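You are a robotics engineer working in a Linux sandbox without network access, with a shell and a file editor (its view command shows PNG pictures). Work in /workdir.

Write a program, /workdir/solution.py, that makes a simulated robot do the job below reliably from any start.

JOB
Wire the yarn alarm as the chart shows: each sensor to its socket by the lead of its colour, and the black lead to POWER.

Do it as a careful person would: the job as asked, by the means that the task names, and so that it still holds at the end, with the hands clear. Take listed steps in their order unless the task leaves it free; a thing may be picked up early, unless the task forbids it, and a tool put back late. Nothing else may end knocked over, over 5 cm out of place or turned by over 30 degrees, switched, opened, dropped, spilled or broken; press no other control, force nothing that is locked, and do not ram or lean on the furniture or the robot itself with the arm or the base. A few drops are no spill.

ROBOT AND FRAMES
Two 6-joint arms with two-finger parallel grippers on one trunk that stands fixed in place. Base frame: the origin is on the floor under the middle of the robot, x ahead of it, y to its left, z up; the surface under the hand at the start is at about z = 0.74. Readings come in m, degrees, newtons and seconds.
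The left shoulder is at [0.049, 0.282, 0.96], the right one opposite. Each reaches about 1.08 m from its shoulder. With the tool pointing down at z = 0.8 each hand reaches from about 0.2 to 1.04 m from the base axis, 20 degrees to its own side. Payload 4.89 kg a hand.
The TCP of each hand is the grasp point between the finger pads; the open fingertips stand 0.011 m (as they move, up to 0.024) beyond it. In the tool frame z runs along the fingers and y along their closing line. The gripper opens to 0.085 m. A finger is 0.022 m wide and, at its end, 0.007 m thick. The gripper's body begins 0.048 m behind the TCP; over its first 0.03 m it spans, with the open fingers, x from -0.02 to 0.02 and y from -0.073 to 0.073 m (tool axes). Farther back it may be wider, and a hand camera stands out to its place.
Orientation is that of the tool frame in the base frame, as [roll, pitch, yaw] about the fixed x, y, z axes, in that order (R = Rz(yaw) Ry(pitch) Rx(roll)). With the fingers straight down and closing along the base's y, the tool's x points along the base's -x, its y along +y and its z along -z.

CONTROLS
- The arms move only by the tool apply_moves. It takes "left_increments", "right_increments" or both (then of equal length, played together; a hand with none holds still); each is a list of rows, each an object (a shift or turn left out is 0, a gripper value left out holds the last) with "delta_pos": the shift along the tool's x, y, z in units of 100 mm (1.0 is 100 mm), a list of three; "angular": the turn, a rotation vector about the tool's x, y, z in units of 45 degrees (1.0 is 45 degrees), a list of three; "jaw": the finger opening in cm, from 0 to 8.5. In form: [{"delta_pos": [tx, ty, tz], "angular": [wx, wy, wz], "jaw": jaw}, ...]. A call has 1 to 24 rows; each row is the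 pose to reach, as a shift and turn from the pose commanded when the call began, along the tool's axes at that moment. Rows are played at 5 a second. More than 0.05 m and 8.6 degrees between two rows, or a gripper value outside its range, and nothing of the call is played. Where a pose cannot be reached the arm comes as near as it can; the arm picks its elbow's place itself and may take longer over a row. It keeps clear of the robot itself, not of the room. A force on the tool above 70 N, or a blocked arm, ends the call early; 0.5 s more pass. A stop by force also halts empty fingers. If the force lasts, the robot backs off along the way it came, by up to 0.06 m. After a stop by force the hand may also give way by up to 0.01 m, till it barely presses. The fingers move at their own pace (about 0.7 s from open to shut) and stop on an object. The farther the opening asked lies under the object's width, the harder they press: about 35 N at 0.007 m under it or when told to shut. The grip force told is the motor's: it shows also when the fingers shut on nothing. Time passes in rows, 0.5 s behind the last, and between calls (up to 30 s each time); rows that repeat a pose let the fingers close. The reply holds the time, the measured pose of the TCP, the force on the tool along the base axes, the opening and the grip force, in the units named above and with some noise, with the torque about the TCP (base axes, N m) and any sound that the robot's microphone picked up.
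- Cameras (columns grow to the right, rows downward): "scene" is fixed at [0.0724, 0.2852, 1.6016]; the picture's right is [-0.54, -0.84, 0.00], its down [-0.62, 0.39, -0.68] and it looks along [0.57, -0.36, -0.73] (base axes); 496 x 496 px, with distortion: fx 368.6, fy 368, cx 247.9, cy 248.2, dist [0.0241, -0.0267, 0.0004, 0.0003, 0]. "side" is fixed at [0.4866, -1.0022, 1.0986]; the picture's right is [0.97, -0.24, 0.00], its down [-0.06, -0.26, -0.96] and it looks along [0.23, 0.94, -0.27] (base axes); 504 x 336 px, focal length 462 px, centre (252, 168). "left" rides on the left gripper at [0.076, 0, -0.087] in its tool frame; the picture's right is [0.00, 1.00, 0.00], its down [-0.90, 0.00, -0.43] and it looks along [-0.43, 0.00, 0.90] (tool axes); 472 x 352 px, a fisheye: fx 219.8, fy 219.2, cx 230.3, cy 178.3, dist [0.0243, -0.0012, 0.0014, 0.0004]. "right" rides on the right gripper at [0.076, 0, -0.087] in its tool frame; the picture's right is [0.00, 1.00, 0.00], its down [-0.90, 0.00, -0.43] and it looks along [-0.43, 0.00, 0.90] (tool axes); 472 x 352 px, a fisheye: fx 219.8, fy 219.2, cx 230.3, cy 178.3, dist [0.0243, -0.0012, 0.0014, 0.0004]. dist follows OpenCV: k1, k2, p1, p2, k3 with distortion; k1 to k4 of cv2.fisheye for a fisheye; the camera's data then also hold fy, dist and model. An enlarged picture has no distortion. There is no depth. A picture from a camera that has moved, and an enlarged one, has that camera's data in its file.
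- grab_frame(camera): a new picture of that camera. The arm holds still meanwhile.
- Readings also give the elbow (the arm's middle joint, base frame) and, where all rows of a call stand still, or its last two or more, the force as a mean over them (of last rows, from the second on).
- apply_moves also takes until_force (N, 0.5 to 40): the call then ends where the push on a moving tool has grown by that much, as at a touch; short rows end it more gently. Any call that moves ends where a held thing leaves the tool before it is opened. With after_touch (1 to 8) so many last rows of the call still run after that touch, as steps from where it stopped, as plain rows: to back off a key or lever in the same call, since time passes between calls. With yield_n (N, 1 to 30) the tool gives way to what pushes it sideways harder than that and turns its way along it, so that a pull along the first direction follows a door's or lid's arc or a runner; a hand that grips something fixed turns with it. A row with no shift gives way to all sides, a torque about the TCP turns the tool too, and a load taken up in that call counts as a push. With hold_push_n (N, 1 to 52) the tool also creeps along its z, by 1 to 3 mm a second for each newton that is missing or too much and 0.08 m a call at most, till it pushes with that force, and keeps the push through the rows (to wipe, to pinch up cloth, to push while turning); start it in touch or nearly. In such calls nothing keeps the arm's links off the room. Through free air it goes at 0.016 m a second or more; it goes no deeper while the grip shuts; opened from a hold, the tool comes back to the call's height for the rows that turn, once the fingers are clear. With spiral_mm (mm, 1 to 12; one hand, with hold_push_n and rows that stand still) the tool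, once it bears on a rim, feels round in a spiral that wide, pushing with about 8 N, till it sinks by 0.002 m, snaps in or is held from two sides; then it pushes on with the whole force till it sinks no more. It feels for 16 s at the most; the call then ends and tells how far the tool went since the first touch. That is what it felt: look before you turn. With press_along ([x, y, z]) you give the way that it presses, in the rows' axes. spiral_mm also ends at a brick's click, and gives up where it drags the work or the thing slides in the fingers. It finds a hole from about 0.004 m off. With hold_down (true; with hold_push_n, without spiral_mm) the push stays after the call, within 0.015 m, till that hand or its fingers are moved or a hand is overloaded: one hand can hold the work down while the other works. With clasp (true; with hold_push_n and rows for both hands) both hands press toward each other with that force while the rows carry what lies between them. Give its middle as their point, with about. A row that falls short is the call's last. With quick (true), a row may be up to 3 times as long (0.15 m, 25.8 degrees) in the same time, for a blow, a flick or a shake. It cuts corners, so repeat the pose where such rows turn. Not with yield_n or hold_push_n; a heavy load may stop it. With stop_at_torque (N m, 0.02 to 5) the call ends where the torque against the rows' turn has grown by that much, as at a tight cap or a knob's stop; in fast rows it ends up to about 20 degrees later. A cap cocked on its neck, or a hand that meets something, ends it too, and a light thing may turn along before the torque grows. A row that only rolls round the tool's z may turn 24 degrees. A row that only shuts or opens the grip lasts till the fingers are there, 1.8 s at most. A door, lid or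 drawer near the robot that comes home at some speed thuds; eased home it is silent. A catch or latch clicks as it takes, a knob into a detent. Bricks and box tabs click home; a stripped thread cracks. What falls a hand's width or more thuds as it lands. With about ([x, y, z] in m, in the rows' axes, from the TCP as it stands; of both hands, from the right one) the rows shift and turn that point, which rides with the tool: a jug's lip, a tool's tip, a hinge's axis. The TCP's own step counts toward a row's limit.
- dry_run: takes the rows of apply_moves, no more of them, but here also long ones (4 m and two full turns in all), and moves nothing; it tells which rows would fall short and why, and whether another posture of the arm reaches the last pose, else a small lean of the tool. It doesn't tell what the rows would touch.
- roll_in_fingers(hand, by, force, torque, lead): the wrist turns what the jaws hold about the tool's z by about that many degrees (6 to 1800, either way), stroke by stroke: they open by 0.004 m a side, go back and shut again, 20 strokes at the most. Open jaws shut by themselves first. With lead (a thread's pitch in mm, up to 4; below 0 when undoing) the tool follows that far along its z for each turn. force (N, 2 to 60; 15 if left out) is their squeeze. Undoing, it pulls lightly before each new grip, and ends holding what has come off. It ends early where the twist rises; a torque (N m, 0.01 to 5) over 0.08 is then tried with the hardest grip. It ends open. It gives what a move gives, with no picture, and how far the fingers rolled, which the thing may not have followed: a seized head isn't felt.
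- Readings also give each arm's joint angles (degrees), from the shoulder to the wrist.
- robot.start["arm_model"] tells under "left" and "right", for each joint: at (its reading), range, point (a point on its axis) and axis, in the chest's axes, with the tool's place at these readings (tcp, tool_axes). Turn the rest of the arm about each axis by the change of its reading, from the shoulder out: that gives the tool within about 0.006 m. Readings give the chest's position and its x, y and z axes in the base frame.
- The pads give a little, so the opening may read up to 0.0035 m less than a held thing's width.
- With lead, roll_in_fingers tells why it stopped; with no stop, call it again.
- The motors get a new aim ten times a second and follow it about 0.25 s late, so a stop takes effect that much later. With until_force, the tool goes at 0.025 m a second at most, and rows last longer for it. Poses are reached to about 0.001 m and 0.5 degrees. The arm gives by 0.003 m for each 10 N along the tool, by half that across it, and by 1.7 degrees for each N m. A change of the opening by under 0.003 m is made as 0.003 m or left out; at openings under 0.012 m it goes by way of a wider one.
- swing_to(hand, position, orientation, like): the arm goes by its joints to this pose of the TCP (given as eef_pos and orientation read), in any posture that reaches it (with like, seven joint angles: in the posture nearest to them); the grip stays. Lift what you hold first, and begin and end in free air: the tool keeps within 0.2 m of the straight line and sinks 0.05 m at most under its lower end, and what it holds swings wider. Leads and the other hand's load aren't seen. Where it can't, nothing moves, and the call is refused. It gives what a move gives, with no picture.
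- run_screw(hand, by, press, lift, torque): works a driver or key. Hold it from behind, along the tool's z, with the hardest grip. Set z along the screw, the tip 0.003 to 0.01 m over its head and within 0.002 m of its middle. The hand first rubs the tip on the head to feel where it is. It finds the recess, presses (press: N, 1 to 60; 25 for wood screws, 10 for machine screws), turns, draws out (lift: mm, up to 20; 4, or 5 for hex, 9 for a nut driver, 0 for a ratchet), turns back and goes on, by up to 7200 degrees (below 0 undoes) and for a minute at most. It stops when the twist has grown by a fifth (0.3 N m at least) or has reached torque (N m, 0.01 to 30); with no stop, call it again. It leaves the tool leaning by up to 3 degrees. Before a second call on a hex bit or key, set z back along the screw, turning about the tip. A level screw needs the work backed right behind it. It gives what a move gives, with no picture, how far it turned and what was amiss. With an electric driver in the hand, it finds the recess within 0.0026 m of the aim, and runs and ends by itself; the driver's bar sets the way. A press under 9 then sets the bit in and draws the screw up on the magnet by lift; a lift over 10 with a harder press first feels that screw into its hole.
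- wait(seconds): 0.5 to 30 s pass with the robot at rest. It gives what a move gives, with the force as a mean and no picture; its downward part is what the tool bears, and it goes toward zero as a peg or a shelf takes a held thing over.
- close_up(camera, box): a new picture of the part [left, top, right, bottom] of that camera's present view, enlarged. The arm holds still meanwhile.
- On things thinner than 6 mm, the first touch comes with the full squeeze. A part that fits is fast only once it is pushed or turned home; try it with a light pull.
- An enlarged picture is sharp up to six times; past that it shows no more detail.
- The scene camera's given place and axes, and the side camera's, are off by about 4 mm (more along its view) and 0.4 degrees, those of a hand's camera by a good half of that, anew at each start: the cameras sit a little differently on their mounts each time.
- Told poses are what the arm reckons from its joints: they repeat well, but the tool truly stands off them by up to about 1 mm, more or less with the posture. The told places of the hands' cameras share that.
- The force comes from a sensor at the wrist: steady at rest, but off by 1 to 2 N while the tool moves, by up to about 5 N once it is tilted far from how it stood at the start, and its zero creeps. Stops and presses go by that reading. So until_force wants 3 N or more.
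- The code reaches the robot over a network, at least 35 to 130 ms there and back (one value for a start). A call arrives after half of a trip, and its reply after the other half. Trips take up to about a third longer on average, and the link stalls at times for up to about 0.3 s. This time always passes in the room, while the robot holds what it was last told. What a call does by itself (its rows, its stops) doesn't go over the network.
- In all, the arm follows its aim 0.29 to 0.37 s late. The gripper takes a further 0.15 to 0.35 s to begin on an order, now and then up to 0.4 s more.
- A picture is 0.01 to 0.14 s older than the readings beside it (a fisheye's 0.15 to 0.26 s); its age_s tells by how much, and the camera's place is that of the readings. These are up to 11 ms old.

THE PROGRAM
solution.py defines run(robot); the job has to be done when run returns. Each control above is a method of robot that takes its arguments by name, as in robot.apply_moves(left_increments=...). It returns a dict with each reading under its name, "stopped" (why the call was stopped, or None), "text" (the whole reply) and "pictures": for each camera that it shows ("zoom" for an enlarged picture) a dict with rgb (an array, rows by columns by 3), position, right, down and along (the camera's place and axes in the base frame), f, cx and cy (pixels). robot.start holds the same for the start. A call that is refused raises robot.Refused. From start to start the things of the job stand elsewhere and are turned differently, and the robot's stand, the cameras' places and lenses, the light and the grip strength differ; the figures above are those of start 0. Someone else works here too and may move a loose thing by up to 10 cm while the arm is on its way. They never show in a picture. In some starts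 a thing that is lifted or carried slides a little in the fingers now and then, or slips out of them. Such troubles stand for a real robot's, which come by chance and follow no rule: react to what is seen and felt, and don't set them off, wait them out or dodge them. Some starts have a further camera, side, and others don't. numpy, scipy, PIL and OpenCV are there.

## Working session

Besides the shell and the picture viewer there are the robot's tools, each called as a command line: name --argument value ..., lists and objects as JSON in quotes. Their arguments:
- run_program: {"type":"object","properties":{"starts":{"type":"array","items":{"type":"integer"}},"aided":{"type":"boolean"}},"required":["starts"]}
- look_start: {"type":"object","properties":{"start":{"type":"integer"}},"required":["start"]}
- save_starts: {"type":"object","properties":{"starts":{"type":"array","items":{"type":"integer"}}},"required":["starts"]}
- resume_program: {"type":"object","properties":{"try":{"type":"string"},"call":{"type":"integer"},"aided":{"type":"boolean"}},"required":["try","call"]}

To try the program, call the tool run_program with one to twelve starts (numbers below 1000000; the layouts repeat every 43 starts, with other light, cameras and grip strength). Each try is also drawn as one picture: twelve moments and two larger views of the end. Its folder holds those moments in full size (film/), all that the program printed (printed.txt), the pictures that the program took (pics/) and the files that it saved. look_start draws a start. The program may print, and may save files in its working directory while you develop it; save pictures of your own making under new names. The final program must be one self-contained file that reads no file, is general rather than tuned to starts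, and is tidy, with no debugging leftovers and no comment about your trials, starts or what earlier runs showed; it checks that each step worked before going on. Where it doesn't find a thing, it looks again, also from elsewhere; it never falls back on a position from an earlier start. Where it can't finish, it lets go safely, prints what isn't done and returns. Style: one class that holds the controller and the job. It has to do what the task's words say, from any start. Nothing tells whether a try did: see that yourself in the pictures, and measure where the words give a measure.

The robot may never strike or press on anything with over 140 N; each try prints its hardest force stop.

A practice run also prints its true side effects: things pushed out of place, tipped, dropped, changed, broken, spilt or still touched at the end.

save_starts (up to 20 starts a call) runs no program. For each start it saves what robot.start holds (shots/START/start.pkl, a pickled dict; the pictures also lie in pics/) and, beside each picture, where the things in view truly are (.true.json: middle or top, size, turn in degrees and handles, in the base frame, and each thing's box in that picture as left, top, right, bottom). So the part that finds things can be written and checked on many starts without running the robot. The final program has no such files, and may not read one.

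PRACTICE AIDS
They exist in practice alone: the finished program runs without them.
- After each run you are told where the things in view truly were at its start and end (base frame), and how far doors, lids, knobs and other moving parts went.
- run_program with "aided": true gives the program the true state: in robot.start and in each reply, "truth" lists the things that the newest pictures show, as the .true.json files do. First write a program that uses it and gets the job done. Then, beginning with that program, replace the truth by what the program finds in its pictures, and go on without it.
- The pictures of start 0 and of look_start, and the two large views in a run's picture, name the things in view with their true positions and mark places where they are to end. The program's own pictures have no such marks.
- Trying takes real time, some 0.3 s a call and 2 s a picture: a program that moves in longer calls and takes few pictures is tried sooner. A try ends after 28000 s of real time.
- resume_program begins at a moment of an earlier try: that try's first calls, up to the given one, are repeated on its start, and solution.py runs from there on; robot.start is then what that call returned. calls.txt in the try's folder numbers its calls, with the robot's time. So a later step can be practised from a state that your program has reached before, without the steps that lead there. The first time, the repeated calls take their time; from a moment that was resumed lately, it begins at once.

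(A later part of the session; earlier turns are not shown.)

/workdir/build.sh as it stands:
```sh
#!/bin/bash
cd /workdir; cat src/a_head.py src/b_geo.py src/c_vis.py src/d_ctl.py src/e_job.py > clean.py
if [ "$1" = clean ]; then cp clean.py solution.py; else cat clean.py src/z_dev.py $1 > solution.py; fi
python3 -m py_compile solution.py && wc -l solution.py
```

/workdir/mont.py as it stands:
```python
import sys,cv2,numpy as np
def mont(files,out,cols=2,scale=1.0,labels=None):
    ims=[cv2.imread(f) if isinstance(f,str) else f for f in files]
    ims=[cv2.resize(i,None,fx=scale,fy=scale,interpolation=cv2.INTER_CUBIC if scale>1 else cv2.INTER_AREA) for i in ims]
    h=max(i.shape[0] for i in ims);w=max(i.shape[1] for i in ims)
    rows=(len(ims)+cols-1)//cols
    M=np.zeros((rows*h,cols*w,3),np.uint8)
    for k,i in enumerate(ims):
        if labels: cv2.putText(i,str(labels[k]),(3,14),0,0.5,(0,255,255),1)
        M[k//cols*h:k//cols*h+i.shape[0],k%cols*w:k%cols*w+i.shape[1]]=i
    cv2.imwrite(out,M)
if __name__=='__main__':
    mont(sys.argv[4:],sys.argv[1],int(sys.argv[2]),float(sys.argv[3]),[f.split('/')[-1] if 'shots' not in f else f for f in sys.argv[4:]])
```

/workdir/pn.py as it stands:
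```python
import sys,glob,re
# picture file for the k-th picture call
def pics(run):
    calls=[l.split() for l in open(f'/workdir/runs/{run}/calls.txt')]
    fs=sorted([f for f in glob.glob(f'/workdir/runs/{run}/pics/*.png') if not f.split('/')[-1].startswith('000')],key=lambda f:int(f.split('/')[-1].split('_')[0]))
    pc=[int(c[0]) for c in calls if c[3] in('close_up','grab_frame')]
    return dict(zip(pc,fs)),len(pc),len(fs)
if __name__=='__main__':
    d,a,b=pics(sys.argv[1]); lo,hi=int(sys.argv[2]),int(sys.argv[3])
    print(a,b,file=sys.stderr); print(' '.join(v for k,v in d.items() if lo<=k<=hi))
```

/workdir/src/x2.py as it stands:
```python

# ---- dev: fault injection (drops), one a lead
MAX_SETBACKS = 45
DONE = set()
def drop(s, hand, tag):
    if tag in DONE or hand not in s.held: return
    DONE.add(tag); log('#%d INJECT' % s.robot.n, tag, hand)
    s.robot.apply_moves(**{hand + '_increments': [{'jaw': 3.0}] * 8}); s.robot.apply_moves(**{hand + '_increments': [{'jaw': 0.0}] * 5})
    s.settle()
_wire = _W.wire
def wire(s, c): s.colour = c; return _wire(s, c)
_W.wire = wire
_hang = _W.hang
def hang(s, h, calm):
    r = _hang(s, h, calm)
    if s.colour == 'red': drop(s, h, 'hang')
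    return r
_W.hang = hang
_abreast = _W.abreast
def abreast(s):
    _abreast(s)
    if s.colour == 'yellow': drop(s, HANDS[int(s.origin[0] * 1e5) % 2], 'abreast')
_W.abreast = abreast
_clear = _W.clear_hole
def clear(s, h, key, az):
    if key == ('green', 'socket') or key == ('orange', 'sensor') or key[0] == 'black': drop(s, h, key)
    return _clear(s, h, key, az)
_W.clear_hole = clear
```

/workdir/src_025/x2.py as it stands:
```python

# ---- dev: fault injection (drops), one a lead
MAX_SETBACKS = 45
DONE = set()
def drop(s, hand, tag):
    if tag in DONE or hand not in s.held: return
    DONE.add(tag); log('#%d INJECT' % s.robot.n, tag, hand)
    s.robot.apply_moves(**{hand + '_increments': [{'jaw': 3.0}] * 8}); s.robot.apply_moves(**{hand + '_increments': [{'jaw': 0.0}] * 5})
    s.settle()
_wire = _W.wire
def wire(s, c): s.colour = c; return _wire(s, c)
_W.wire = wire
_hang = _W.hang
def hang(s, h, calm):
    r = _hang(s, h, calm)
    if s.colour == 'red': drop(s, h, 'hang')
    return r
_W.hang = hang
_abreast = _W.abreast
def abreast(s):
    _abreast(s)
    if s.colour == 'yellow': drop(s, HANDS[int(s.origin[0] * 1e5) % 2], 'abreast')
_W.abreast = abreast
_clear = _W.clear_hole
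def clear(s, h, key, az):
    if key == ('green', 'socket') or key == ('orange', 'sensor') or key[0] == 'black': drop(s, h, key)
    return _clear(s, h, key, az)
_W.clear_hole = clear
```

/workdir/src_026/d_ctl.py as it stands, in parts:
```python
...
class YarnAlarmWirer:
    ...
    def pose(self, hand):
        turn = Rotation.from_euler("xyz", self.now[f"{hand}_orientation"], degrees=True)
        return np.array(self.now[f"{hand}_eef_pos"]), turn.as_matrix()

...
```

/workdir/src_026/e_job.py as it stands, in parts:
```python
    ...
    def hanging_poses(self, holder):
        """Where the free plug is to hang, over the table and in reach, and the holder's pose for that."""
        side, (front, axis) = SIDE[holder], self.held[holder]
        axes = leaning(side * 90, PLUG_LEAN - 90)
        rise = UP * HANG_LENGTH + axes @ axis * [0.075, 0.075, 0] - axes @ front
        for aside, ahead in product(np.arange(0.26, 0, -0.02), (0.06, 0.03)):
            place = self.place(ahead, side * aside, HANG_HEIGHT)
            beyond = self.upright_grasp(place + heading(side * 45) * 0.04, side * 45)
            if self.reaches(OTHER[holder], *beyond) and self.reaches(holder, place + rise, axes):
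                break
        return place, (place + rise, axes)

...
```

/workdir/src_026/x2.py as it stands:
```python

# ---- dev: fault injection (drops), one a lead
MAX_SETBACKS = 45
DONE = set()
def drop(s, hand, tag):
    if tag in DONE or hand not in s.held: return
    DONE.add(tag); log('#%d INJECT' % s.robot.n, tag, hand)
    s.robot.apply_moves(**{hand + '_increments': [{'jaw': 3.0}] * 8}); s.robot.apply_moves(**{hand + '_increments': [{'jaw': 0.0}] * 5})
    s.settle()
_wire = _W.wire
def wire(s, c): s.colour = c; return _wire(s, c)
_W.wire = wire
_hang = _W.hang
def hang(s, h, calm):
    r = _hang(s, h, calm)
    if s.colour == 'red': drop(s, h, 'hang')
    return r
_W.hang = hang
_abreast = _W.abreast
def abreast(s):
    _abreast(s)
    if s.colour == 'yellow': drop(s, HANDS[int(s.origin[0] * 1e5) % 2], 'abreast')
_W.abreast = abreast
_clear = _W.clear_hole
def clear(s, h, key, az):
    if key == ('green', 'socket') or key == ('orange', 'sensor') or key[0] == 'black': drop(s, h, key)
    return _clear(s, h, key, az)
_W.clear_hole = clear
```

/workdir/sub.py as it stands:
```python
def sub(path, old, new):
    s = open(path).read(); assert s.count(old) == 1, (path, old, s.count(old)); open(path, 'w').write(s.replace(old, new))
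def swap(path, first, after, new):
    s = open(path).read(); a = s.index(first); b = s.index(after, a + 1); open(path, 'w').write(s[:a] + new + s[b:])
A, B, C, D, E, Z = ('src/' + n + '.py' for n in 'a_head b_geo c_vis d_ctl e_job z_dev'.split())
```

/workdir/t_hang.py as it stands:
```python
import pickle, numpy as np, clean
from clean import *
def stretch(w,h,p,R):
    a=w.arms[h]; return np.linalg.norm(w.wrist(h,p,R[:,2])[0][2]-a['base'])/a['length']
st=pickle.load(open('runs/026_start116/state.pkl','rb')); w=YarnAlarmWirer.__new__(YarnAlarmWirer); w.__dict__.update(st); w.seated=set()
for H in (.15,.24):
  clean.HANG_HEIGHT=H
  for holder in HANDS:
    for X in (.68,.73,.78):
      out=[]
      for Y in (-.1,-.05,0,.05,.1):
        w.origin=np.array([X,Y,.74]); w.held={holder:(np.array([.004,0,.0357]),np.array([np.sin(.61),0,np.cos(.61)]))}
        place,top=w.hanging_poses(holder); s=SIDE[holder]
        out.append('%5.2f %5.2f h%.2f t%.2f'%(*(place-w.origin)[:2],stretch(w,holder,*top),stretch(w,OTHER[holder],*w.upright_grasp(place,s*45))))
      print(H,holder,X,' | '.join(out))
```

View /workdir/v/a.png

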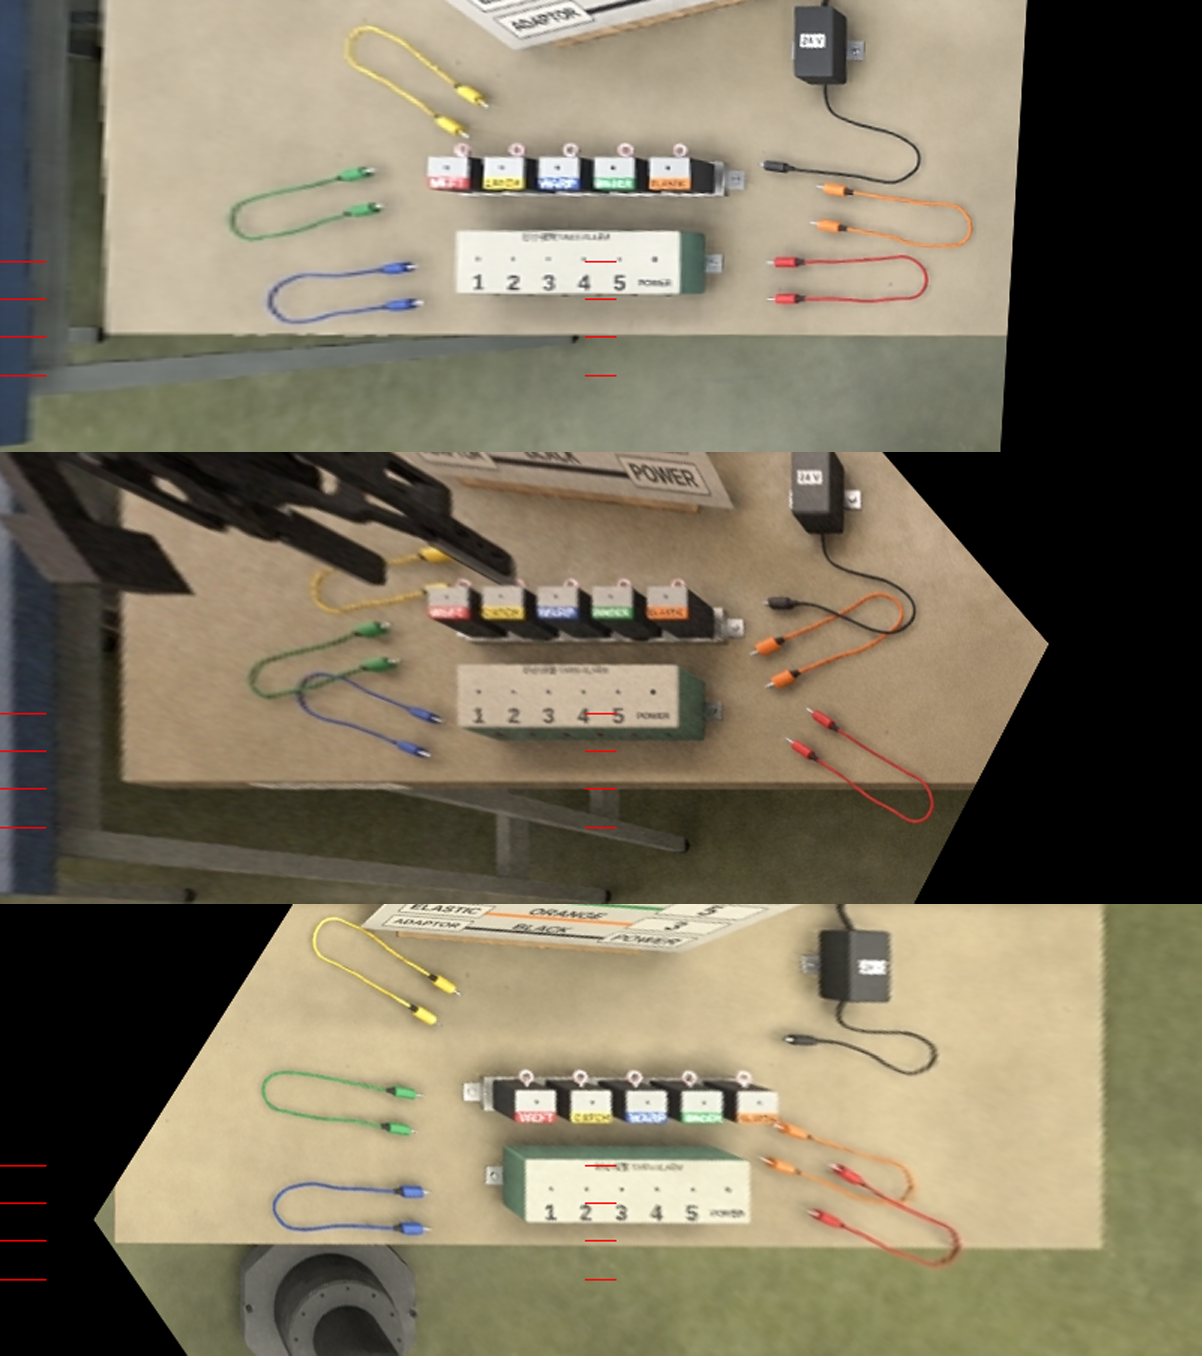

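```bash
cd /workdir && python3 - <<'EOF'
from sub import *
sub(E, '''"""Where the free plug is to hang, over the table and in reach, and the holder's pose for that."""''', '''"""Where the free plug is to hang: over the table, in reach and off the finished leads; and the holder's pose."""''')
sub(E, 'product(np.arange(0.26, 0, -0.02), (0.06, 0.03))', 'product(np.arange(0.26, 0, -0.02), (0.04, 0.0, -0.04))')
EOF
./build.sh; sed -i 's/for H in (.15,.24)/for H in (.15,)/' t_hang.py; python3 t_hang.py
```

```text
1355 solution.py
0.15 left 0.68  0.04  0.26 h0.87 t0.77 |  0.04  0.26 h0.88 t0.82 |  0.04  0.26 h0.88 t0.86 |  0.04  0.26 h0.89 t0.91 | -0.00  0.26 h0.87 t0.92
0.15 left 0.73  0.04  0.26 h0.92 t0.82 |  0.04  0.26 h0.92 t0.86 |  0.04  0.26 h0.93 t0.90 | -0.00  0.26 h0.90 t0.91 | -0.04  0.24 h0.88 t0.91
0.15 left 0.78  0.04  0.26 h0.97 t0.87 |  0.04  0.26 h0.97 t0.91 | -0.00  0.26 h0.94 t0.91 | -0.04  0.26 h0.91 t0.92 | -0.04  0.20 h0.91 t0.91
0.15 right 0.68  0.00 -0.26 h0.88 t0.92 |  0.04 -0.26 h0.90 t0.91 |  0.04 -0.26 h0.88 t0.86 |  0.04 -0.26 h0.88 t0.82 |  0.04 -0.26 h0.87 t0.78
0.15 right 0.73 -0.04 -0.24 h0.88 t0.91 |  0.00 -0.26 h0.90 t0.91 |  0.04 -0.26 h0.93 t0.90 |  0.04 -0.26 h0.92 t0.86 |  0.04 -0.26 h0.92 t0.82
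0.15 right 0.78 -0.04 -0.20 h0.91 t0.91 | -0.04 -0.26 h0.91 t0.92 |  0.00 -0.26 h0.94 t0.91 |  0.04 -0.26 h0.97 t0.91 |  0.04 -0.26 h0.97 t0.87
```

```bash
cd /workdir && grep -n -B8 -A8 "TIGHT" runs/026_start64/log.txt | cut -c1-200; python3 mont.py v/a.png 4 0.9 $(python3 pn.py 026_start66 70 97 2>/dev/null) $(python3 pn.py 026_start64 362 378 2>/dev/null)
```

```text
142-      fit 1 moved [-0.1  0.1 -1.6] turn 0.6 shown 1.00 [ 0.7285 -0.0229  0.7811] [-0.0047  0.0101 -0.9999]
143-      fit 1 moved [-0.2  0.2 -8.6] turn 0.5 shown 1.00 [ 0.7284 -0.0229  0.7811] [-0.0031  0.009  -1.    ]
144-   standing 0.4
145-#359 t=629 pick_up orange
146-      fit 1 moved [-0.3 -0.1 -0. ] turn 2.8 shown 1.00 [ 0.9567 -0.1394  0.747 ] [ 0.1251  0.9921 -0.005 ]
147-      fit 1 moved [ 0.2 -0.   0. ] turn 2.8 shown 1.00 [ 0.9091 -0.1334  0.7471] [0.1245 0.9922 0.0007]
148-   plugs [([0.228, -0.138, 0.006], 83, False), ([0.181, -0.132, 0.006], 83, False)] -> ('right', array([ 0.181, -0.132,  0.006]), (55.0, 1, 0, np.False_))
149-      fit 2 moved [-0.7  0.1 -0.8] turn 0.6 shown 1.00 [ 0.9084 -0.1332  0.7463] [ 0.1181  0.993  -0.0067]
150:   TIGHT #373 right [ 6.  4.  3.  2. -0. -1. -1. -3. -4.]
151-   #375 right 4 |  | None [0.9049, -0.1643, 0.7634] F [1.1, 1.3, 0.0] 0.0243
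152-      fit 1 moved [-0.4  0.3  0.1] turn 0.3 shown 1.00 [ 0.9077 -0.133   0.7868] [ 0.1226  0.9925 -0.0026]
153-   #378 grip right [ 4.2 -0.5 35.5] ang 34.8 ok 0.0128 
154-#378 t=657 take_other_end right orange
155-      fit 2 moved [-3.1 -1.3  0.8] turn 10.7 shown 1.00 [ 0.7889 -0.2587  0.8877] [-0.0626  0.0912 -0.9939]
156-      fit 2 moved [ 0.3 -0.2 -0.2] turn 2.9 shown 1.00 [ 0.7892 -0.2589  0.8876] [-0.0265  0.0549 -0.9981]
157-      fit 1 moved [-0.2 -0.2 -0.1] turn 0.4 shown 1.00 [ 0.7887 -0.2594  0.8875] [-0.0307  0.0495 -0.9983]
158-   #396 grip left [10.1 -0.3 31. ] ang 40.1 ok 0.0128 
```

View /workdir/v/a.png

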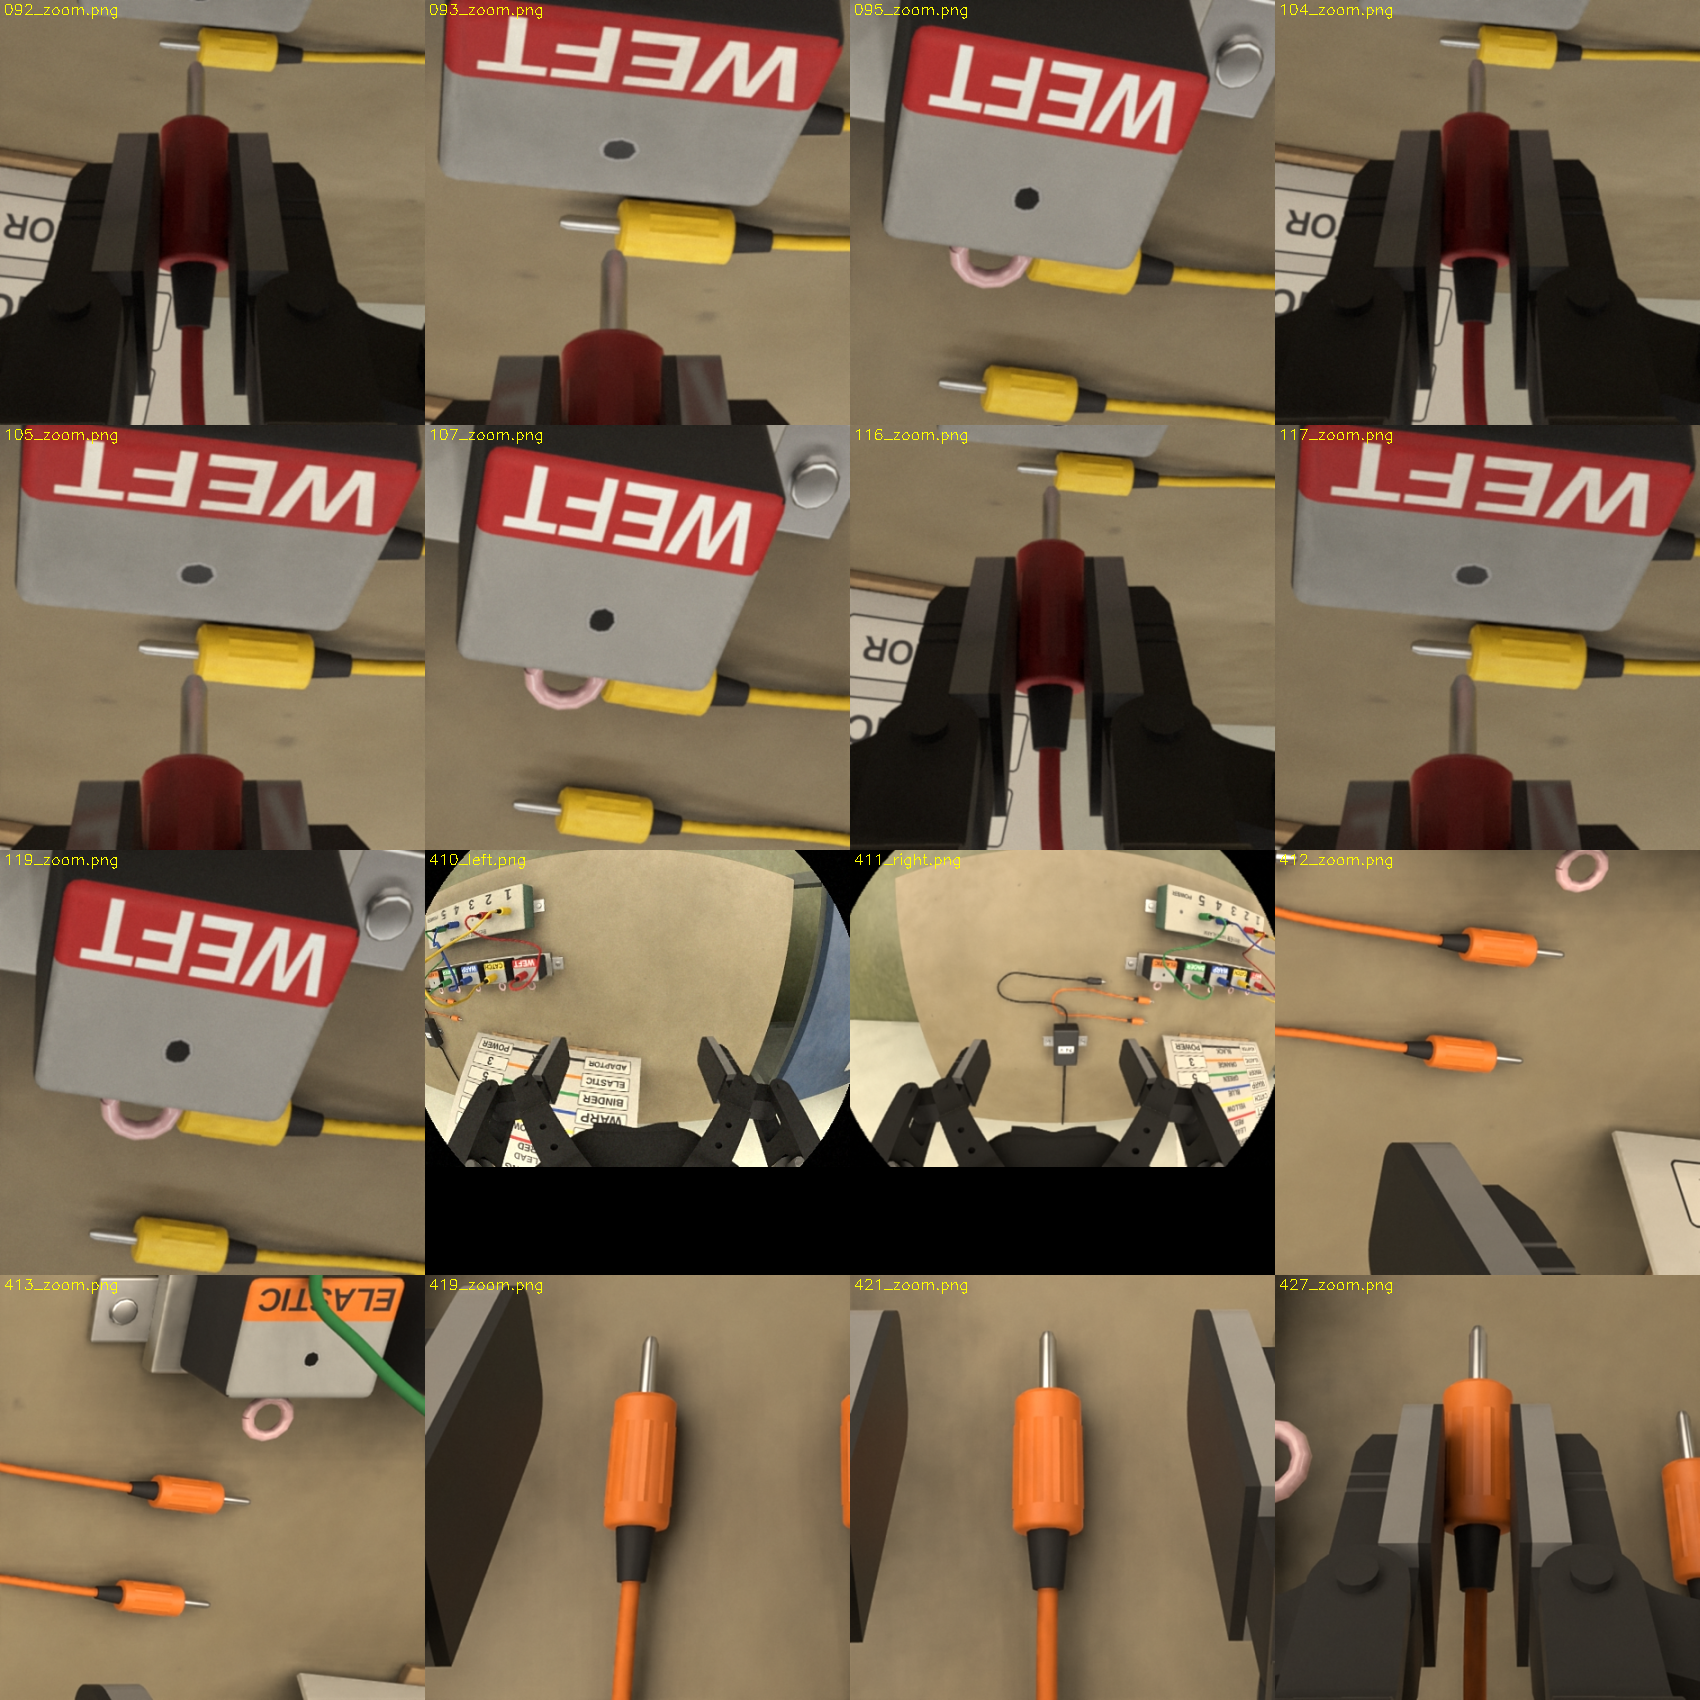

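```bash
cd /workdir && ./build.sh src/x2.py
```

```text
1383 solution.py
```

run_program --starts '[122,159,120,121,119,94]'

```text
start 122: the program ran to its end; ended at 1392 s after 835 calls; force stops 0; side effects: none; picture: runs/027_start122/film.png
truly, at the start (base frame, m): red lead middle [0.766, -0.439, 0.743]; red plug middle [0.729, -0.344, 0.746], turned -161.0 degrees; red plug middle [0.774, -0.326, 0.746], turned 29.0 degrees; yellow lead middle [0.916, 0.26, 0.743]; yellow plug middle [0.903, 0.151, 0.746], turned 173.0 degrees; yellow plug middle [0.951, 0.156, 0.746], turned 179.0 degrees; blue lead middle [0.788, 0.312, 0.743]; blue plug middle [0.738, 0.216, 0.746], turned 0.0 degrees; blue plug middle [0.775, 0.205, 0.746], turned -10.0 degrees; green lead middle [0.786, 0.24, 0.743]; green plug middle [0.754, 0.133, 0.746], turned 176.0 degrees; green plug middle [0.802, 0.133, 0.746], turned 173.0 degrees; orange lead middle [0.817, -0.51, 0.743]; orange plug middle [0.815, -0.401, 0.746], turned 161.0 degrees; orange plug middle [0.862, -0.41, 0.746], turned 148.0 degrees; power lead middle [0.955, -0.46, 0.742]
truly, at the end (base frame, m): red lead middle [0.85, 0.024, 0.8]; red plug middle [0.779, -0.034, 0.791], turned 3.0 degrees; red plug middle [0.891, 0.036, 0.801], turned 163.0 degrees; yellow lead middle [0.848, 0.013, 0.798]; yellow plug middle [0.779, 0.01, 0.791], turned 162.0 degrees; yellow plug middle [0.891, -0.032, 0.801], turned 87.0 degrees; blue lead middle [0.851, -0.143, 0.889]; blue plug middle [0.891, -0.1, 0.801], turned 51.0 degrees; blue plug middle [0.779, -0.122, 0.791], turned 160.0 degrees; green lead middle [0.852, -0.155, 0.797]; green plug middle [0.891, -0.168, 0.801], turned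 163.0 degrees; green plug middle [0.779, -0.166, 0.791], turned -32.0 degrees; orange lead middle [0.838, -0.166, 0.878]; orange plug middle [0.891, -0.236, 0.801], turned 36.0 degrees; orange plug middle [0.779, -0.078, 0.791], turned 140.0 degrees; power lead middle [0.871, -0.323, 0.782]
Setback: the plug has left the right hand.
Setback: the plug has left the right hand.
Setback: the plug has left the right hand.
Setback: the plug has left the right hand.
Setback: the plug has left the right hand.
All leads are plugged in.
seated 11

start 159: the program ran to its end; ended at 4749 s after 2719 calls; force stops 1, the hardest at 86 N; side effects: none; picture: runs/027_start159/film.png
truly, at the start (base frame, m): red lead middle [0.754, -0.256, 0.743]; red plug middle [0.729, -0.149, 0.746], turned 176.0 degrees; red plug middle [0.777, -0.149, 0.746], turned 21.0 degrees; yellow lead middle [1.032, 0.36, 0.743]; yellow plug middle [0.952, 0.284, 0.746], turned 133.0 degrees; yellow plug middle [0.992, 0.257, 0.746], turned 139.0 degrees; blue lead middle [0.731, 0.457, 0.743]; blue plug middle [0.721, 0.348, 0.746], turned 179.0 degrees; blue plug middle [0.768, 0.354, 0.746], turned 15.0 degrees; green lead middle [0.843, 0.506, 0.743]; green plug middle [0.845, 0.396, 0.746], turned 18.0 degrees; green plug middle [0.891, 0.408, 0.746], turned 174.0 degrees; orange lead middle [0.831, -0.314, 0.743]; orange plug middle [0.825, -0.205, 0.746], turned 164.0 degrees; orange plug middle [0.872, -0.212, 0.746], turned 151.0 degrees; power lead middle [0.925, -0.248, 0.742]
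truly, at the end (base frame, m): red lead middle [0.85, 0.234, 0.769]; red plug middle [0.84, 0.234, 0.747], turned -118.0 degrees; red plug middle [0.875, 0.31, 0.747], turned 100.0 degrees; yellow lead middle [0.833, 0.012, 0.766]; yellow plug middle [0.807, -0.076, 0.765], turned -42.0 degrees; yellow plug middle [0.837, 0.181, 0.752], turned -25.0 degrees; blue lead middle [0.858, 0.043, 0.804]; blue plug middle [0.891, 0.1, 0.801], turned 170.0 degrees; blue plug middle [0.779, 0.078, 0.791], turned 39.0 degrees; green lead middle [0.836, 0.056, 0.8]; green plug middle [0.779, 0.034, 0.791], turned 34.0 degrees; green plug middle [0.891, 0.032, 0.801], turned 171.0 degrees; orange lead middle [0.816, -0.002, 0.816]; orange plug middle [0.891, -0.036, 0.802], turned 33.0 degrees; orange plug middle [0.779, 0.122, 0.792], turned 115.0 degrees; power lead middle [0.873, -0.114, 0.764]
Setback: the plug has left the right hand.
Setback: the red plug does not go home in its socket.
Setback: the plug has left the right hand.
Setback: the other yellow plug does not hang straight.
Setback: the other yellow plug does not hang straight.
Setback: the other yellow plug does not hang straight.
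Setback: a hand was stopped on its way.
Setback: the plug has left the left hand.
Setback: the fingers did not shut on a plug.
Setback: the fingers did not shut on a plug.
Setback: the fingers did not shut on a plug.
Setback: the plug has left the right hand.
Setback: the plug has left the right hand.
Setback: the plug has left the right hand.
Setback: the other red plug does not hang free.
Setback: the other red plug does not hang free.
Setback: the other red plug does not hang free.
Setback: the other red plug does not hang free.
Setback: the other red plug does not hang free.
Setback: the other red plug does not hang free.
Setback: the fingers did not shut on a plug.
Setback: the fingers did not shut on a plug.
Setback: the fingers did not shut on a plug.
Setback: no yellow plug was found within reach.
Setback: no yellow plug was found within reach.
Setback: no yellow plug was found within reach.
Setback: no yellow plug was found within reach.
Setback: no yellow plug was found within reach.
Setback: the other red plug does not hang free.
Setback: the other red plug does not hang free.
Setback: the other red plug does not hang free.
Setback: the other red plug does not hang straight.
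Setback: the other red plug does not hang straight.
Setback: the other red plug does not hang straight.
Setback: the other red plug does not hang free.
Setback: the yellow plug does not go home in its sensor.
Setback: the yellow plug does not go home in its sensor.
Setback: the yellow plug does not find its socket.
Setback: the yellow plug does not go home in its sensor.
Not done: red plug in its sensor, red plug in its socket, yellow plug in its sensor, yellow plug in its socket.
seated 7

start 120: the program ran to its end; ended at 1611 s after 976 calls; force stops 0; side effects: none; picture: runs/027_start120/film.png
truly, at the start (base frame, m): red lead middle [0.661, -0.424, 0.743]; red plug middle [0.624, -0.321, 0.746], turned -178.0 degrees; red plug middle [0.671, -0.315, 0.746], turned 30.0 degrees; yellow lead middle [0.823, 0.296, 0.743]; yellow plug middle [0.801, 0.189, 0.746], turned 168.0 degrees; yellow plug middle [0.849, 0.19, 0.746], turned 174.0 degrees; blue lead middle [0.635, 0.298, 0.743]; blue plug middle [0.63, 0.189, 0.746], turned -178.0 degrees; blue plug middle [0.677, 0.197, 0.746], turned 18.0 degrees; green lead middle [0.754, 0.31, 0.743]; green plug middle [0.719, 0.206, 0.746], turned -2.0 degrees; green plug middle [0.767, 0.201, 0.746], turned 157.0 degrees; orange lead middle [0.838, -0.355, 0.743]; orange plug middle [0.831, -0.246, 0.746], turned 164.0 degrees; orange plug middle [0.878, -0.254, 0.746], turned 151.0 degrees; power lead middle [0.866, -0.426, 0.743]
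truly, at the end (base frame, m): red lead middle [0.725, 0.066, 0.822]; red plug middle [0.679, 0.016, 0.791], turned 103.0 degrees; red plug middle [0.791, 0.086, 0.801], turned 113.0 degrees; yellow lead middle [0.706, 0.001, 0.817]; yellow plug middle [0.679, 0.06, 0.791], turned 163.0 degrees; yellow plug middle [0.791, 0.018, 0.801], turned 95.0 degrees; blue lead middle [0.738, -0.01, 0.865]; blue plug middle [0.679, -0.072, 0.791], turned 170.0 degrees; blue plug middle [0.791, -0.05, 0.801], turned 43.0 degrees; green lead middle [0.748, -0.125, 0.795]; green plug middle [0.791, -0.118, 0.801], turned 162.0 degrees; green plug middle [0.679, -0.116, 0.791], turned 55.0 degrees; orange lead middle [0.739, -0.116, 0.879]; orange plug middle [0.791, -0.186, 0.801], turned 34.0 degrees; orange plug middle [0.679, -0.028, 0.791], turned 138.0 degrees; power lead middle [0.77, -0.274, 0.782]
Setback: the plug has left the right hand.
Setback: the red plug does not go home in its sensor.
Setback: the plug has left the left hand.
Setback: the plug has left the right hand.
Setback: the plug has left the right hand.
Setback: the plug has left the right hand.
All leads are plugged in.
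seated 11

start 121: the program ran to its end; ended at 2370 s after 1526 calls; force stops 0; side effects: none; picture: runs/027_start121/film.png
truly, at the start (base frame, m): red lead middle [0.65, -0.297, 0.743]; red plug middle [0.614, -0.194, 0.746], turned -179.0 degrees; red plug middle [0.662, -0.188, 0.746], turned 29.0 degrees; yellow lead middle [0.892, 0.355, 0.743]; yellow plug middle [0.817, 0.275, 0.746], turned 137.0 degrees; yellow plug middle [0.858, 0.251, 0.746], turned 142.0 degrees; blue lead middle [0.661, 0.418, 0.744]; blue plug middle [0.618, 0.308, 0.746], turned 167.0 degrees; blue plug middle [0.671, 0.319, 0.746], turned -11.0 degrees; green lead middle [0.721, 0.45, 0.743]; green plug middle [0.72, 0.352, 0.747], turned -1.0 degrees; green plug middle [0.763, 0.34, 0.746], turned -175.0 degrees; orange lead middle [0.771, -0.315, 0.743]; orange plug middle [0.714, -0.222, 0.746], turned -168.0 degrees; orange plug middle [0.76, -0.206, 0.746], turned 179.0 degrees; power lead middle [0.842, -0.302, 0.742]
truly, at the end (base frame, m): red lead middle [0.615, -0.244, 0.744]; red plug middle [0.685, -0.163, 0.747], turned 161.0 degrees; red plug middle [0.665, -0.155, 0.747], turned -36.0 degrees; yellow lead middle [0.719, 0.103, 0.818]; yellow plug middle [0.679, 0.16, 0.791], turned 176.0 degrees; yellow plug middle [0.791, 0.118, 0.801], turned 41.0 degrees; blue lead middle [0.762, 0.0, 0.836]; blue plug middle [0.791, 0.05, 0.801], turned 164.0 degrees; blue plug middle [0.679, 0.028, 0.791], turned 43.0 degrees; green lead middle [0.74, 0.008, 0.814]; green plug middle [0.679, -0.016, 0.791], turned 56.0 degrees; green plug middle [0.791, -0.018, 0.801], turned 166.0 degrees; orange lead middle [0.749, 0.018, 0.82];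 orange plug middle [0.679, 0.072, 0.791], turned 123.0 degrees; orange plug middle [0.791, -0.086, 0.801], turned 81.0 degrees; power lead middle [0.772, -0.173, 0.782]
Setback: the plug has left the right hand.
Setback: the fingers did not shut on a plug.
Setback: the fingers did not shut on a plug.
Setback: the fingers did not shut on a plug.
Setback: no red plug was found within reach.
Setback: no red plug was found within reach.
Setback: no red plug was found within reach.
Setback: the fingers did not shut on a plug.
Setback: the plug has left the left hand.
Setback: the plug has left the right hand.
Setback: the plug has left the right hand.
Setback: the plug has left the right hand.
Setback: the fingers did not shut on a plug.
Setback: the fingers did not shut on a plug.
Setback: the fingers did not shut on a plug.
Setback: the fingers did not shut on a plug.
Setback: the fingers did not shut on a plug.
Setback: the fingers did not shut on a plug.
Setback: no red plug was found within reach.
Setback: no red plug was found within reach.
Setback: the fingers did not shut on a plug.
Setback: the fingers did not shut on a plug.
Setback: the fingers did not shut on a plug.
Setback: the fingers did not shut on a plug.
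Setback: the fingers did not shut on a plug.
Setback: the fingers did not shut on a plug.
Setback: no red plug was found within reach.
Setback: no red plug was found within reach.
Not done: red plug in its sensor, red plug in its socket.
seated 9

start 119: the program ran to its end; ended at 1513 s after 863 calls; force stops 0; side effects: none; picture: runs/027_start119/film.png
truly, at the start (base frame, m): red lead middle [0.624, -0.385, 0.743]; red plug middle [0.614, -0.276, 0.746], turned 167.0 degrees; red plug middle [0.662, -0.282, 0.746], turned 15.0 degrees; yellow lead middle [0.884, 0.296, 0.743]; yellow plug middle [0.843, 0.199, 0.746], turned 146.0 degrees; yellow plug middle [0.887, 0.184, 0.746], turned 151.0 degrees; blue lead middle [0.619, 0.363, 0.743]; blue plug middle [0.622, 0.254, 0.746], turned -173.0 degrees; blue plug middle [0.669, 0.266, 0.746], turned 22.0 degrees; green lead middle [0.803, 0.293, 0.743]; green plug middle [0.723, 0.218, 0.746], turned -23.0 degrees; green plug middle [0.763, 0.191, 0.746], turned 133.0 degrees; orange lead middle [0.756, -0.417, 0.743]; orange plug middle [0.718, -0.314, 0.746], turned -179.0 degrees; orange plug middle [0.766, -0.307, 0.746], turned 168.0 degrees; power lead middle [0.847, -0.399, 0.742]
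truly, at the end (base frame, m): red lead middle [0.748, 0.017, 0.824]; red plug middle [0.679, 0.016, 0.791], turned 113.0 degrees; red plug middle [0.791, 0.086, 0.801], turned 19.0 degrees; yellow lead middle [0.707, -0.004, 0.822]; yellow plug middle [0.679, 0.06, 0.791], turned 166.0 degrees; yellow plug middle [0.791, 0.018, 0.801], turned 92.0 degrees; blue lead middle [0.734, -0.003, 0.843]; blue plug middle [0.679, -0.072, 0.791], turned 166.0 degrees; blue plug middle [0.791, -0.05, 0.801], turned 42.0 degrees; green lead middle [0.751, -0.126, 0.797]; green plug middle [0.791, -0.118, 0.801], turned 179.0 degrees; green plug middle [0.679, -0.116, 0.791], turned 42.0 degrees; orange lead middle [0.751, -0.085, 0.809]; orange plug middle [0.679, -0.028, 0.791], turned 127.0 degrees; orange plug middle [0.791, -0.186, 0.801], turned 76.0 degrees; power lead middle [0.771, -0.272, 0.78]
Setback: the plug has left the right hand.
Setback: the plug has left the left hand.
Setback: the plug has left the right hand.
Setback: the plug has left the right hand.
Setback: the plug has left the right hand.
All leads are plugged in.
seated 11

start 94: the program ran to its end; ended at 1412 s after 840 calls; force stops 0; side effects: none; picture: runs/027_start94/film.png
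truly, at the start (base frame, m): red lead middle [0.754, -0.361, 0.743]; red plug middle [0.727, -0.255, 0.746], turned 177.0 degrees; red plug middle [0.774, -0.254, 0.746], turned 25.0 degrees; yellow lead middle [0.906, 0.28, 0.743]; yellow plug middle [0.936, 0.176, 0.746], turned 153.0 degrees; yellow plug middle [0.979, 0.198, 0.746], turned -174.0 degrees; blue lead middle [0.783, 0.313, 0.743]; blue plug middle [0.739, 0.212, 0.746], turned 161.0 degrees; blue plug middle [0.787, 0.205, 0.746], turned -2.0 degrees; green lead middle [0.878, 0.361, 0.744]; green plug middle [0.84, 0.261, 0.746], turned 171.0 degrees; green plug middle [0.873, 0.252, 0.746], turned 170.0 degrees; orange lead middle [0.892, -0.43, 0.743]; orange plug middle [0.831, -0.339, 0.746], turned -166.0 degrees; orange plug middle [0.876, -0.321, 0.746], turned -179.0 degrees; power lead middle [0.949, -0.408, 0.744]
truly, at the end (base frame, m): red lead middle [0.856, 0.012, 0.816]; red plug middle [0.891, 0.086, 0.801], turned -129.0 degrees; red plug middle [0.779, 0.016, 0.791], turned -109.0 degrees; yellow lead middle [0.817, -0.005, 0.818]; yellow plug middle [0.779, 0.059, 0.791], turned 170.0 degrees; yellow plug middle [0.891, 0.018, 0.801], turned 90.0 degrees; blue lead middle [0.853, -0.095, 0.887]; blue plug middle [0.891, -0.05, 0.801], turned 51.0 degrees; blue plug middle [0.779, -0.072, 0.791], turned 170.0 degrees; green lead middle [0.838, -0.084, 0.842]; green plug middle [0.779, -0.116, 0.791], turned 36.0 degrees; green plug middle [0.891, -0.118, 0.801], turned 165.0 degrees; orange lead middle [0.834, -0.119, 0.876]; orange plug middle [0.891, -0.186, 0.801], turned 28.0 degrees; orange plug middle [0.779, -0.028, 0.791], turned 140.0 degrees; power lead middle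 [0.872, -0.272, 0.781]
Setback: the plug has left the right hand.
Setback: the plug has left the left hand.
Setback: the plug has left the right hand.
Setback: the plug has left the right hand.
Setback: the plug has left the right hand.
All leads are plugged in.
seated 11
```

```bash
cd /workdir; cp -r src src_027; grep -v "fit 1" runs/027_start121/log.txt | sed -n 9,34p | cut -c1-200; python3 mont.py v/a.png 4 0.9 $(python3 pn.py 027_start121 62 135 2>/dev/null | tr ' ' '\n' | grep -v left | head -16)
```

```text
   #49 grip right [ 3.1  0.6 34.9] ang 34.2 ok 0.0129 
#49 t=86 take_other_end right red
#52 INJECT hang right
   #53 right None |  | thud, thud [0.7183, -0.1637, 1.2629] F [-0.7, 0.1, -0.6] 0.0304
!! Setback: the plug has left the right hand.
#60 t=112 pick_up red
   plugs [([0.013, -0.251, 0.007], 22, False), ([0.026, -0.218, 0.006], 4, False)] -> ('right', array([ 0.013, -0.251,  0.007]), (25, 1, 0, np.False_))
      fit 2 moved [-0.2 -0.8 -0.6] turn 0.7 shown 1.00 [ 0.6926 -0.2004  0.7463] [0.9226 0.3856 0.0123]
   #76 right 4 |  | None [0.6755, -0.2072, 0.7669] F [0.4, -0.8, 0.3] 0.0245
   #79 grip right [ 8.1 -0.1 26.3] ang 65.9 POOR 0.0129 
#79 t=140 put_down right red
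   #83 right 4 | stopped in row 9 (right hand): F | None [0.6793, -0.1664, 0.7792] F [-0.3, -0.3, 0.6] 0.0129
#85 t=152 pick_up red
   plugs [([0.028, -0.212, 0.006], 20, True), ([0.001, -0.194, 0.006], 69, True)] -> ('right', array([ 0.001, -0.194,  0.006]), (55.0, 1, 0, np.True_))
      fit 2 moved [ 0.2 -0.7  0.5] turn 2.9 shown 1.00 [ 0.6803 -0.143   0.7462] [ 0.3491  0.9329 -0.0882]
   #102 right 4 | stopped in row 8 (right hand): F | None [0.6694, -0.1718, 0.7747] F [-0.3, -0.3, 1.0] 0.0245
!! Setback: the fingers did not shut on a plug.
#111 t=196 pick_up red
   plugs [([0.029, -0.214, 0.006], 22, True), ([0.0, -0.193, 0.006], 71, True)] -> ('right', array([ 0.   , -0.193,  0.006]), (49, 1, 0, np.True_))
      fit 2 moved [ 0.2 -0.4 -0.7] turn 1.6 shown 1.00 [ 0.68   -0.1424  0.7453] [ 0.3121  0.9488 -0.0492]
   #127 right 4 | stopped in row 8 (right hand): F | None [0.6709, -0.169, 0.7739] F [0.1, -0.2, 0.9] 0.0241
!! Setback: the fingers did not shut on a plug.
#136 t=236 pick_up red
   plugs [([0.03, -0.215, 0.006], 22, True), ([0.001, -0.193, 0.006], 72, True)] -> ('right', array([ 0.001, -0.193,  0.006]), (55.0, 1, 0, np.True_))
      fit 2 moved [ 0.  -0.5 -0.3] turn 2.0 shown 1.00 [ 0.6801 -0.142   0.7458] [ 0.3058  0.9507 -0.0517]
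   #152 right 4 | stopped in row 8 (right hand): F | None [0.6708, -0.172, 0.7726] F [-0.8, 0.8, 1.2] 0.0241
```

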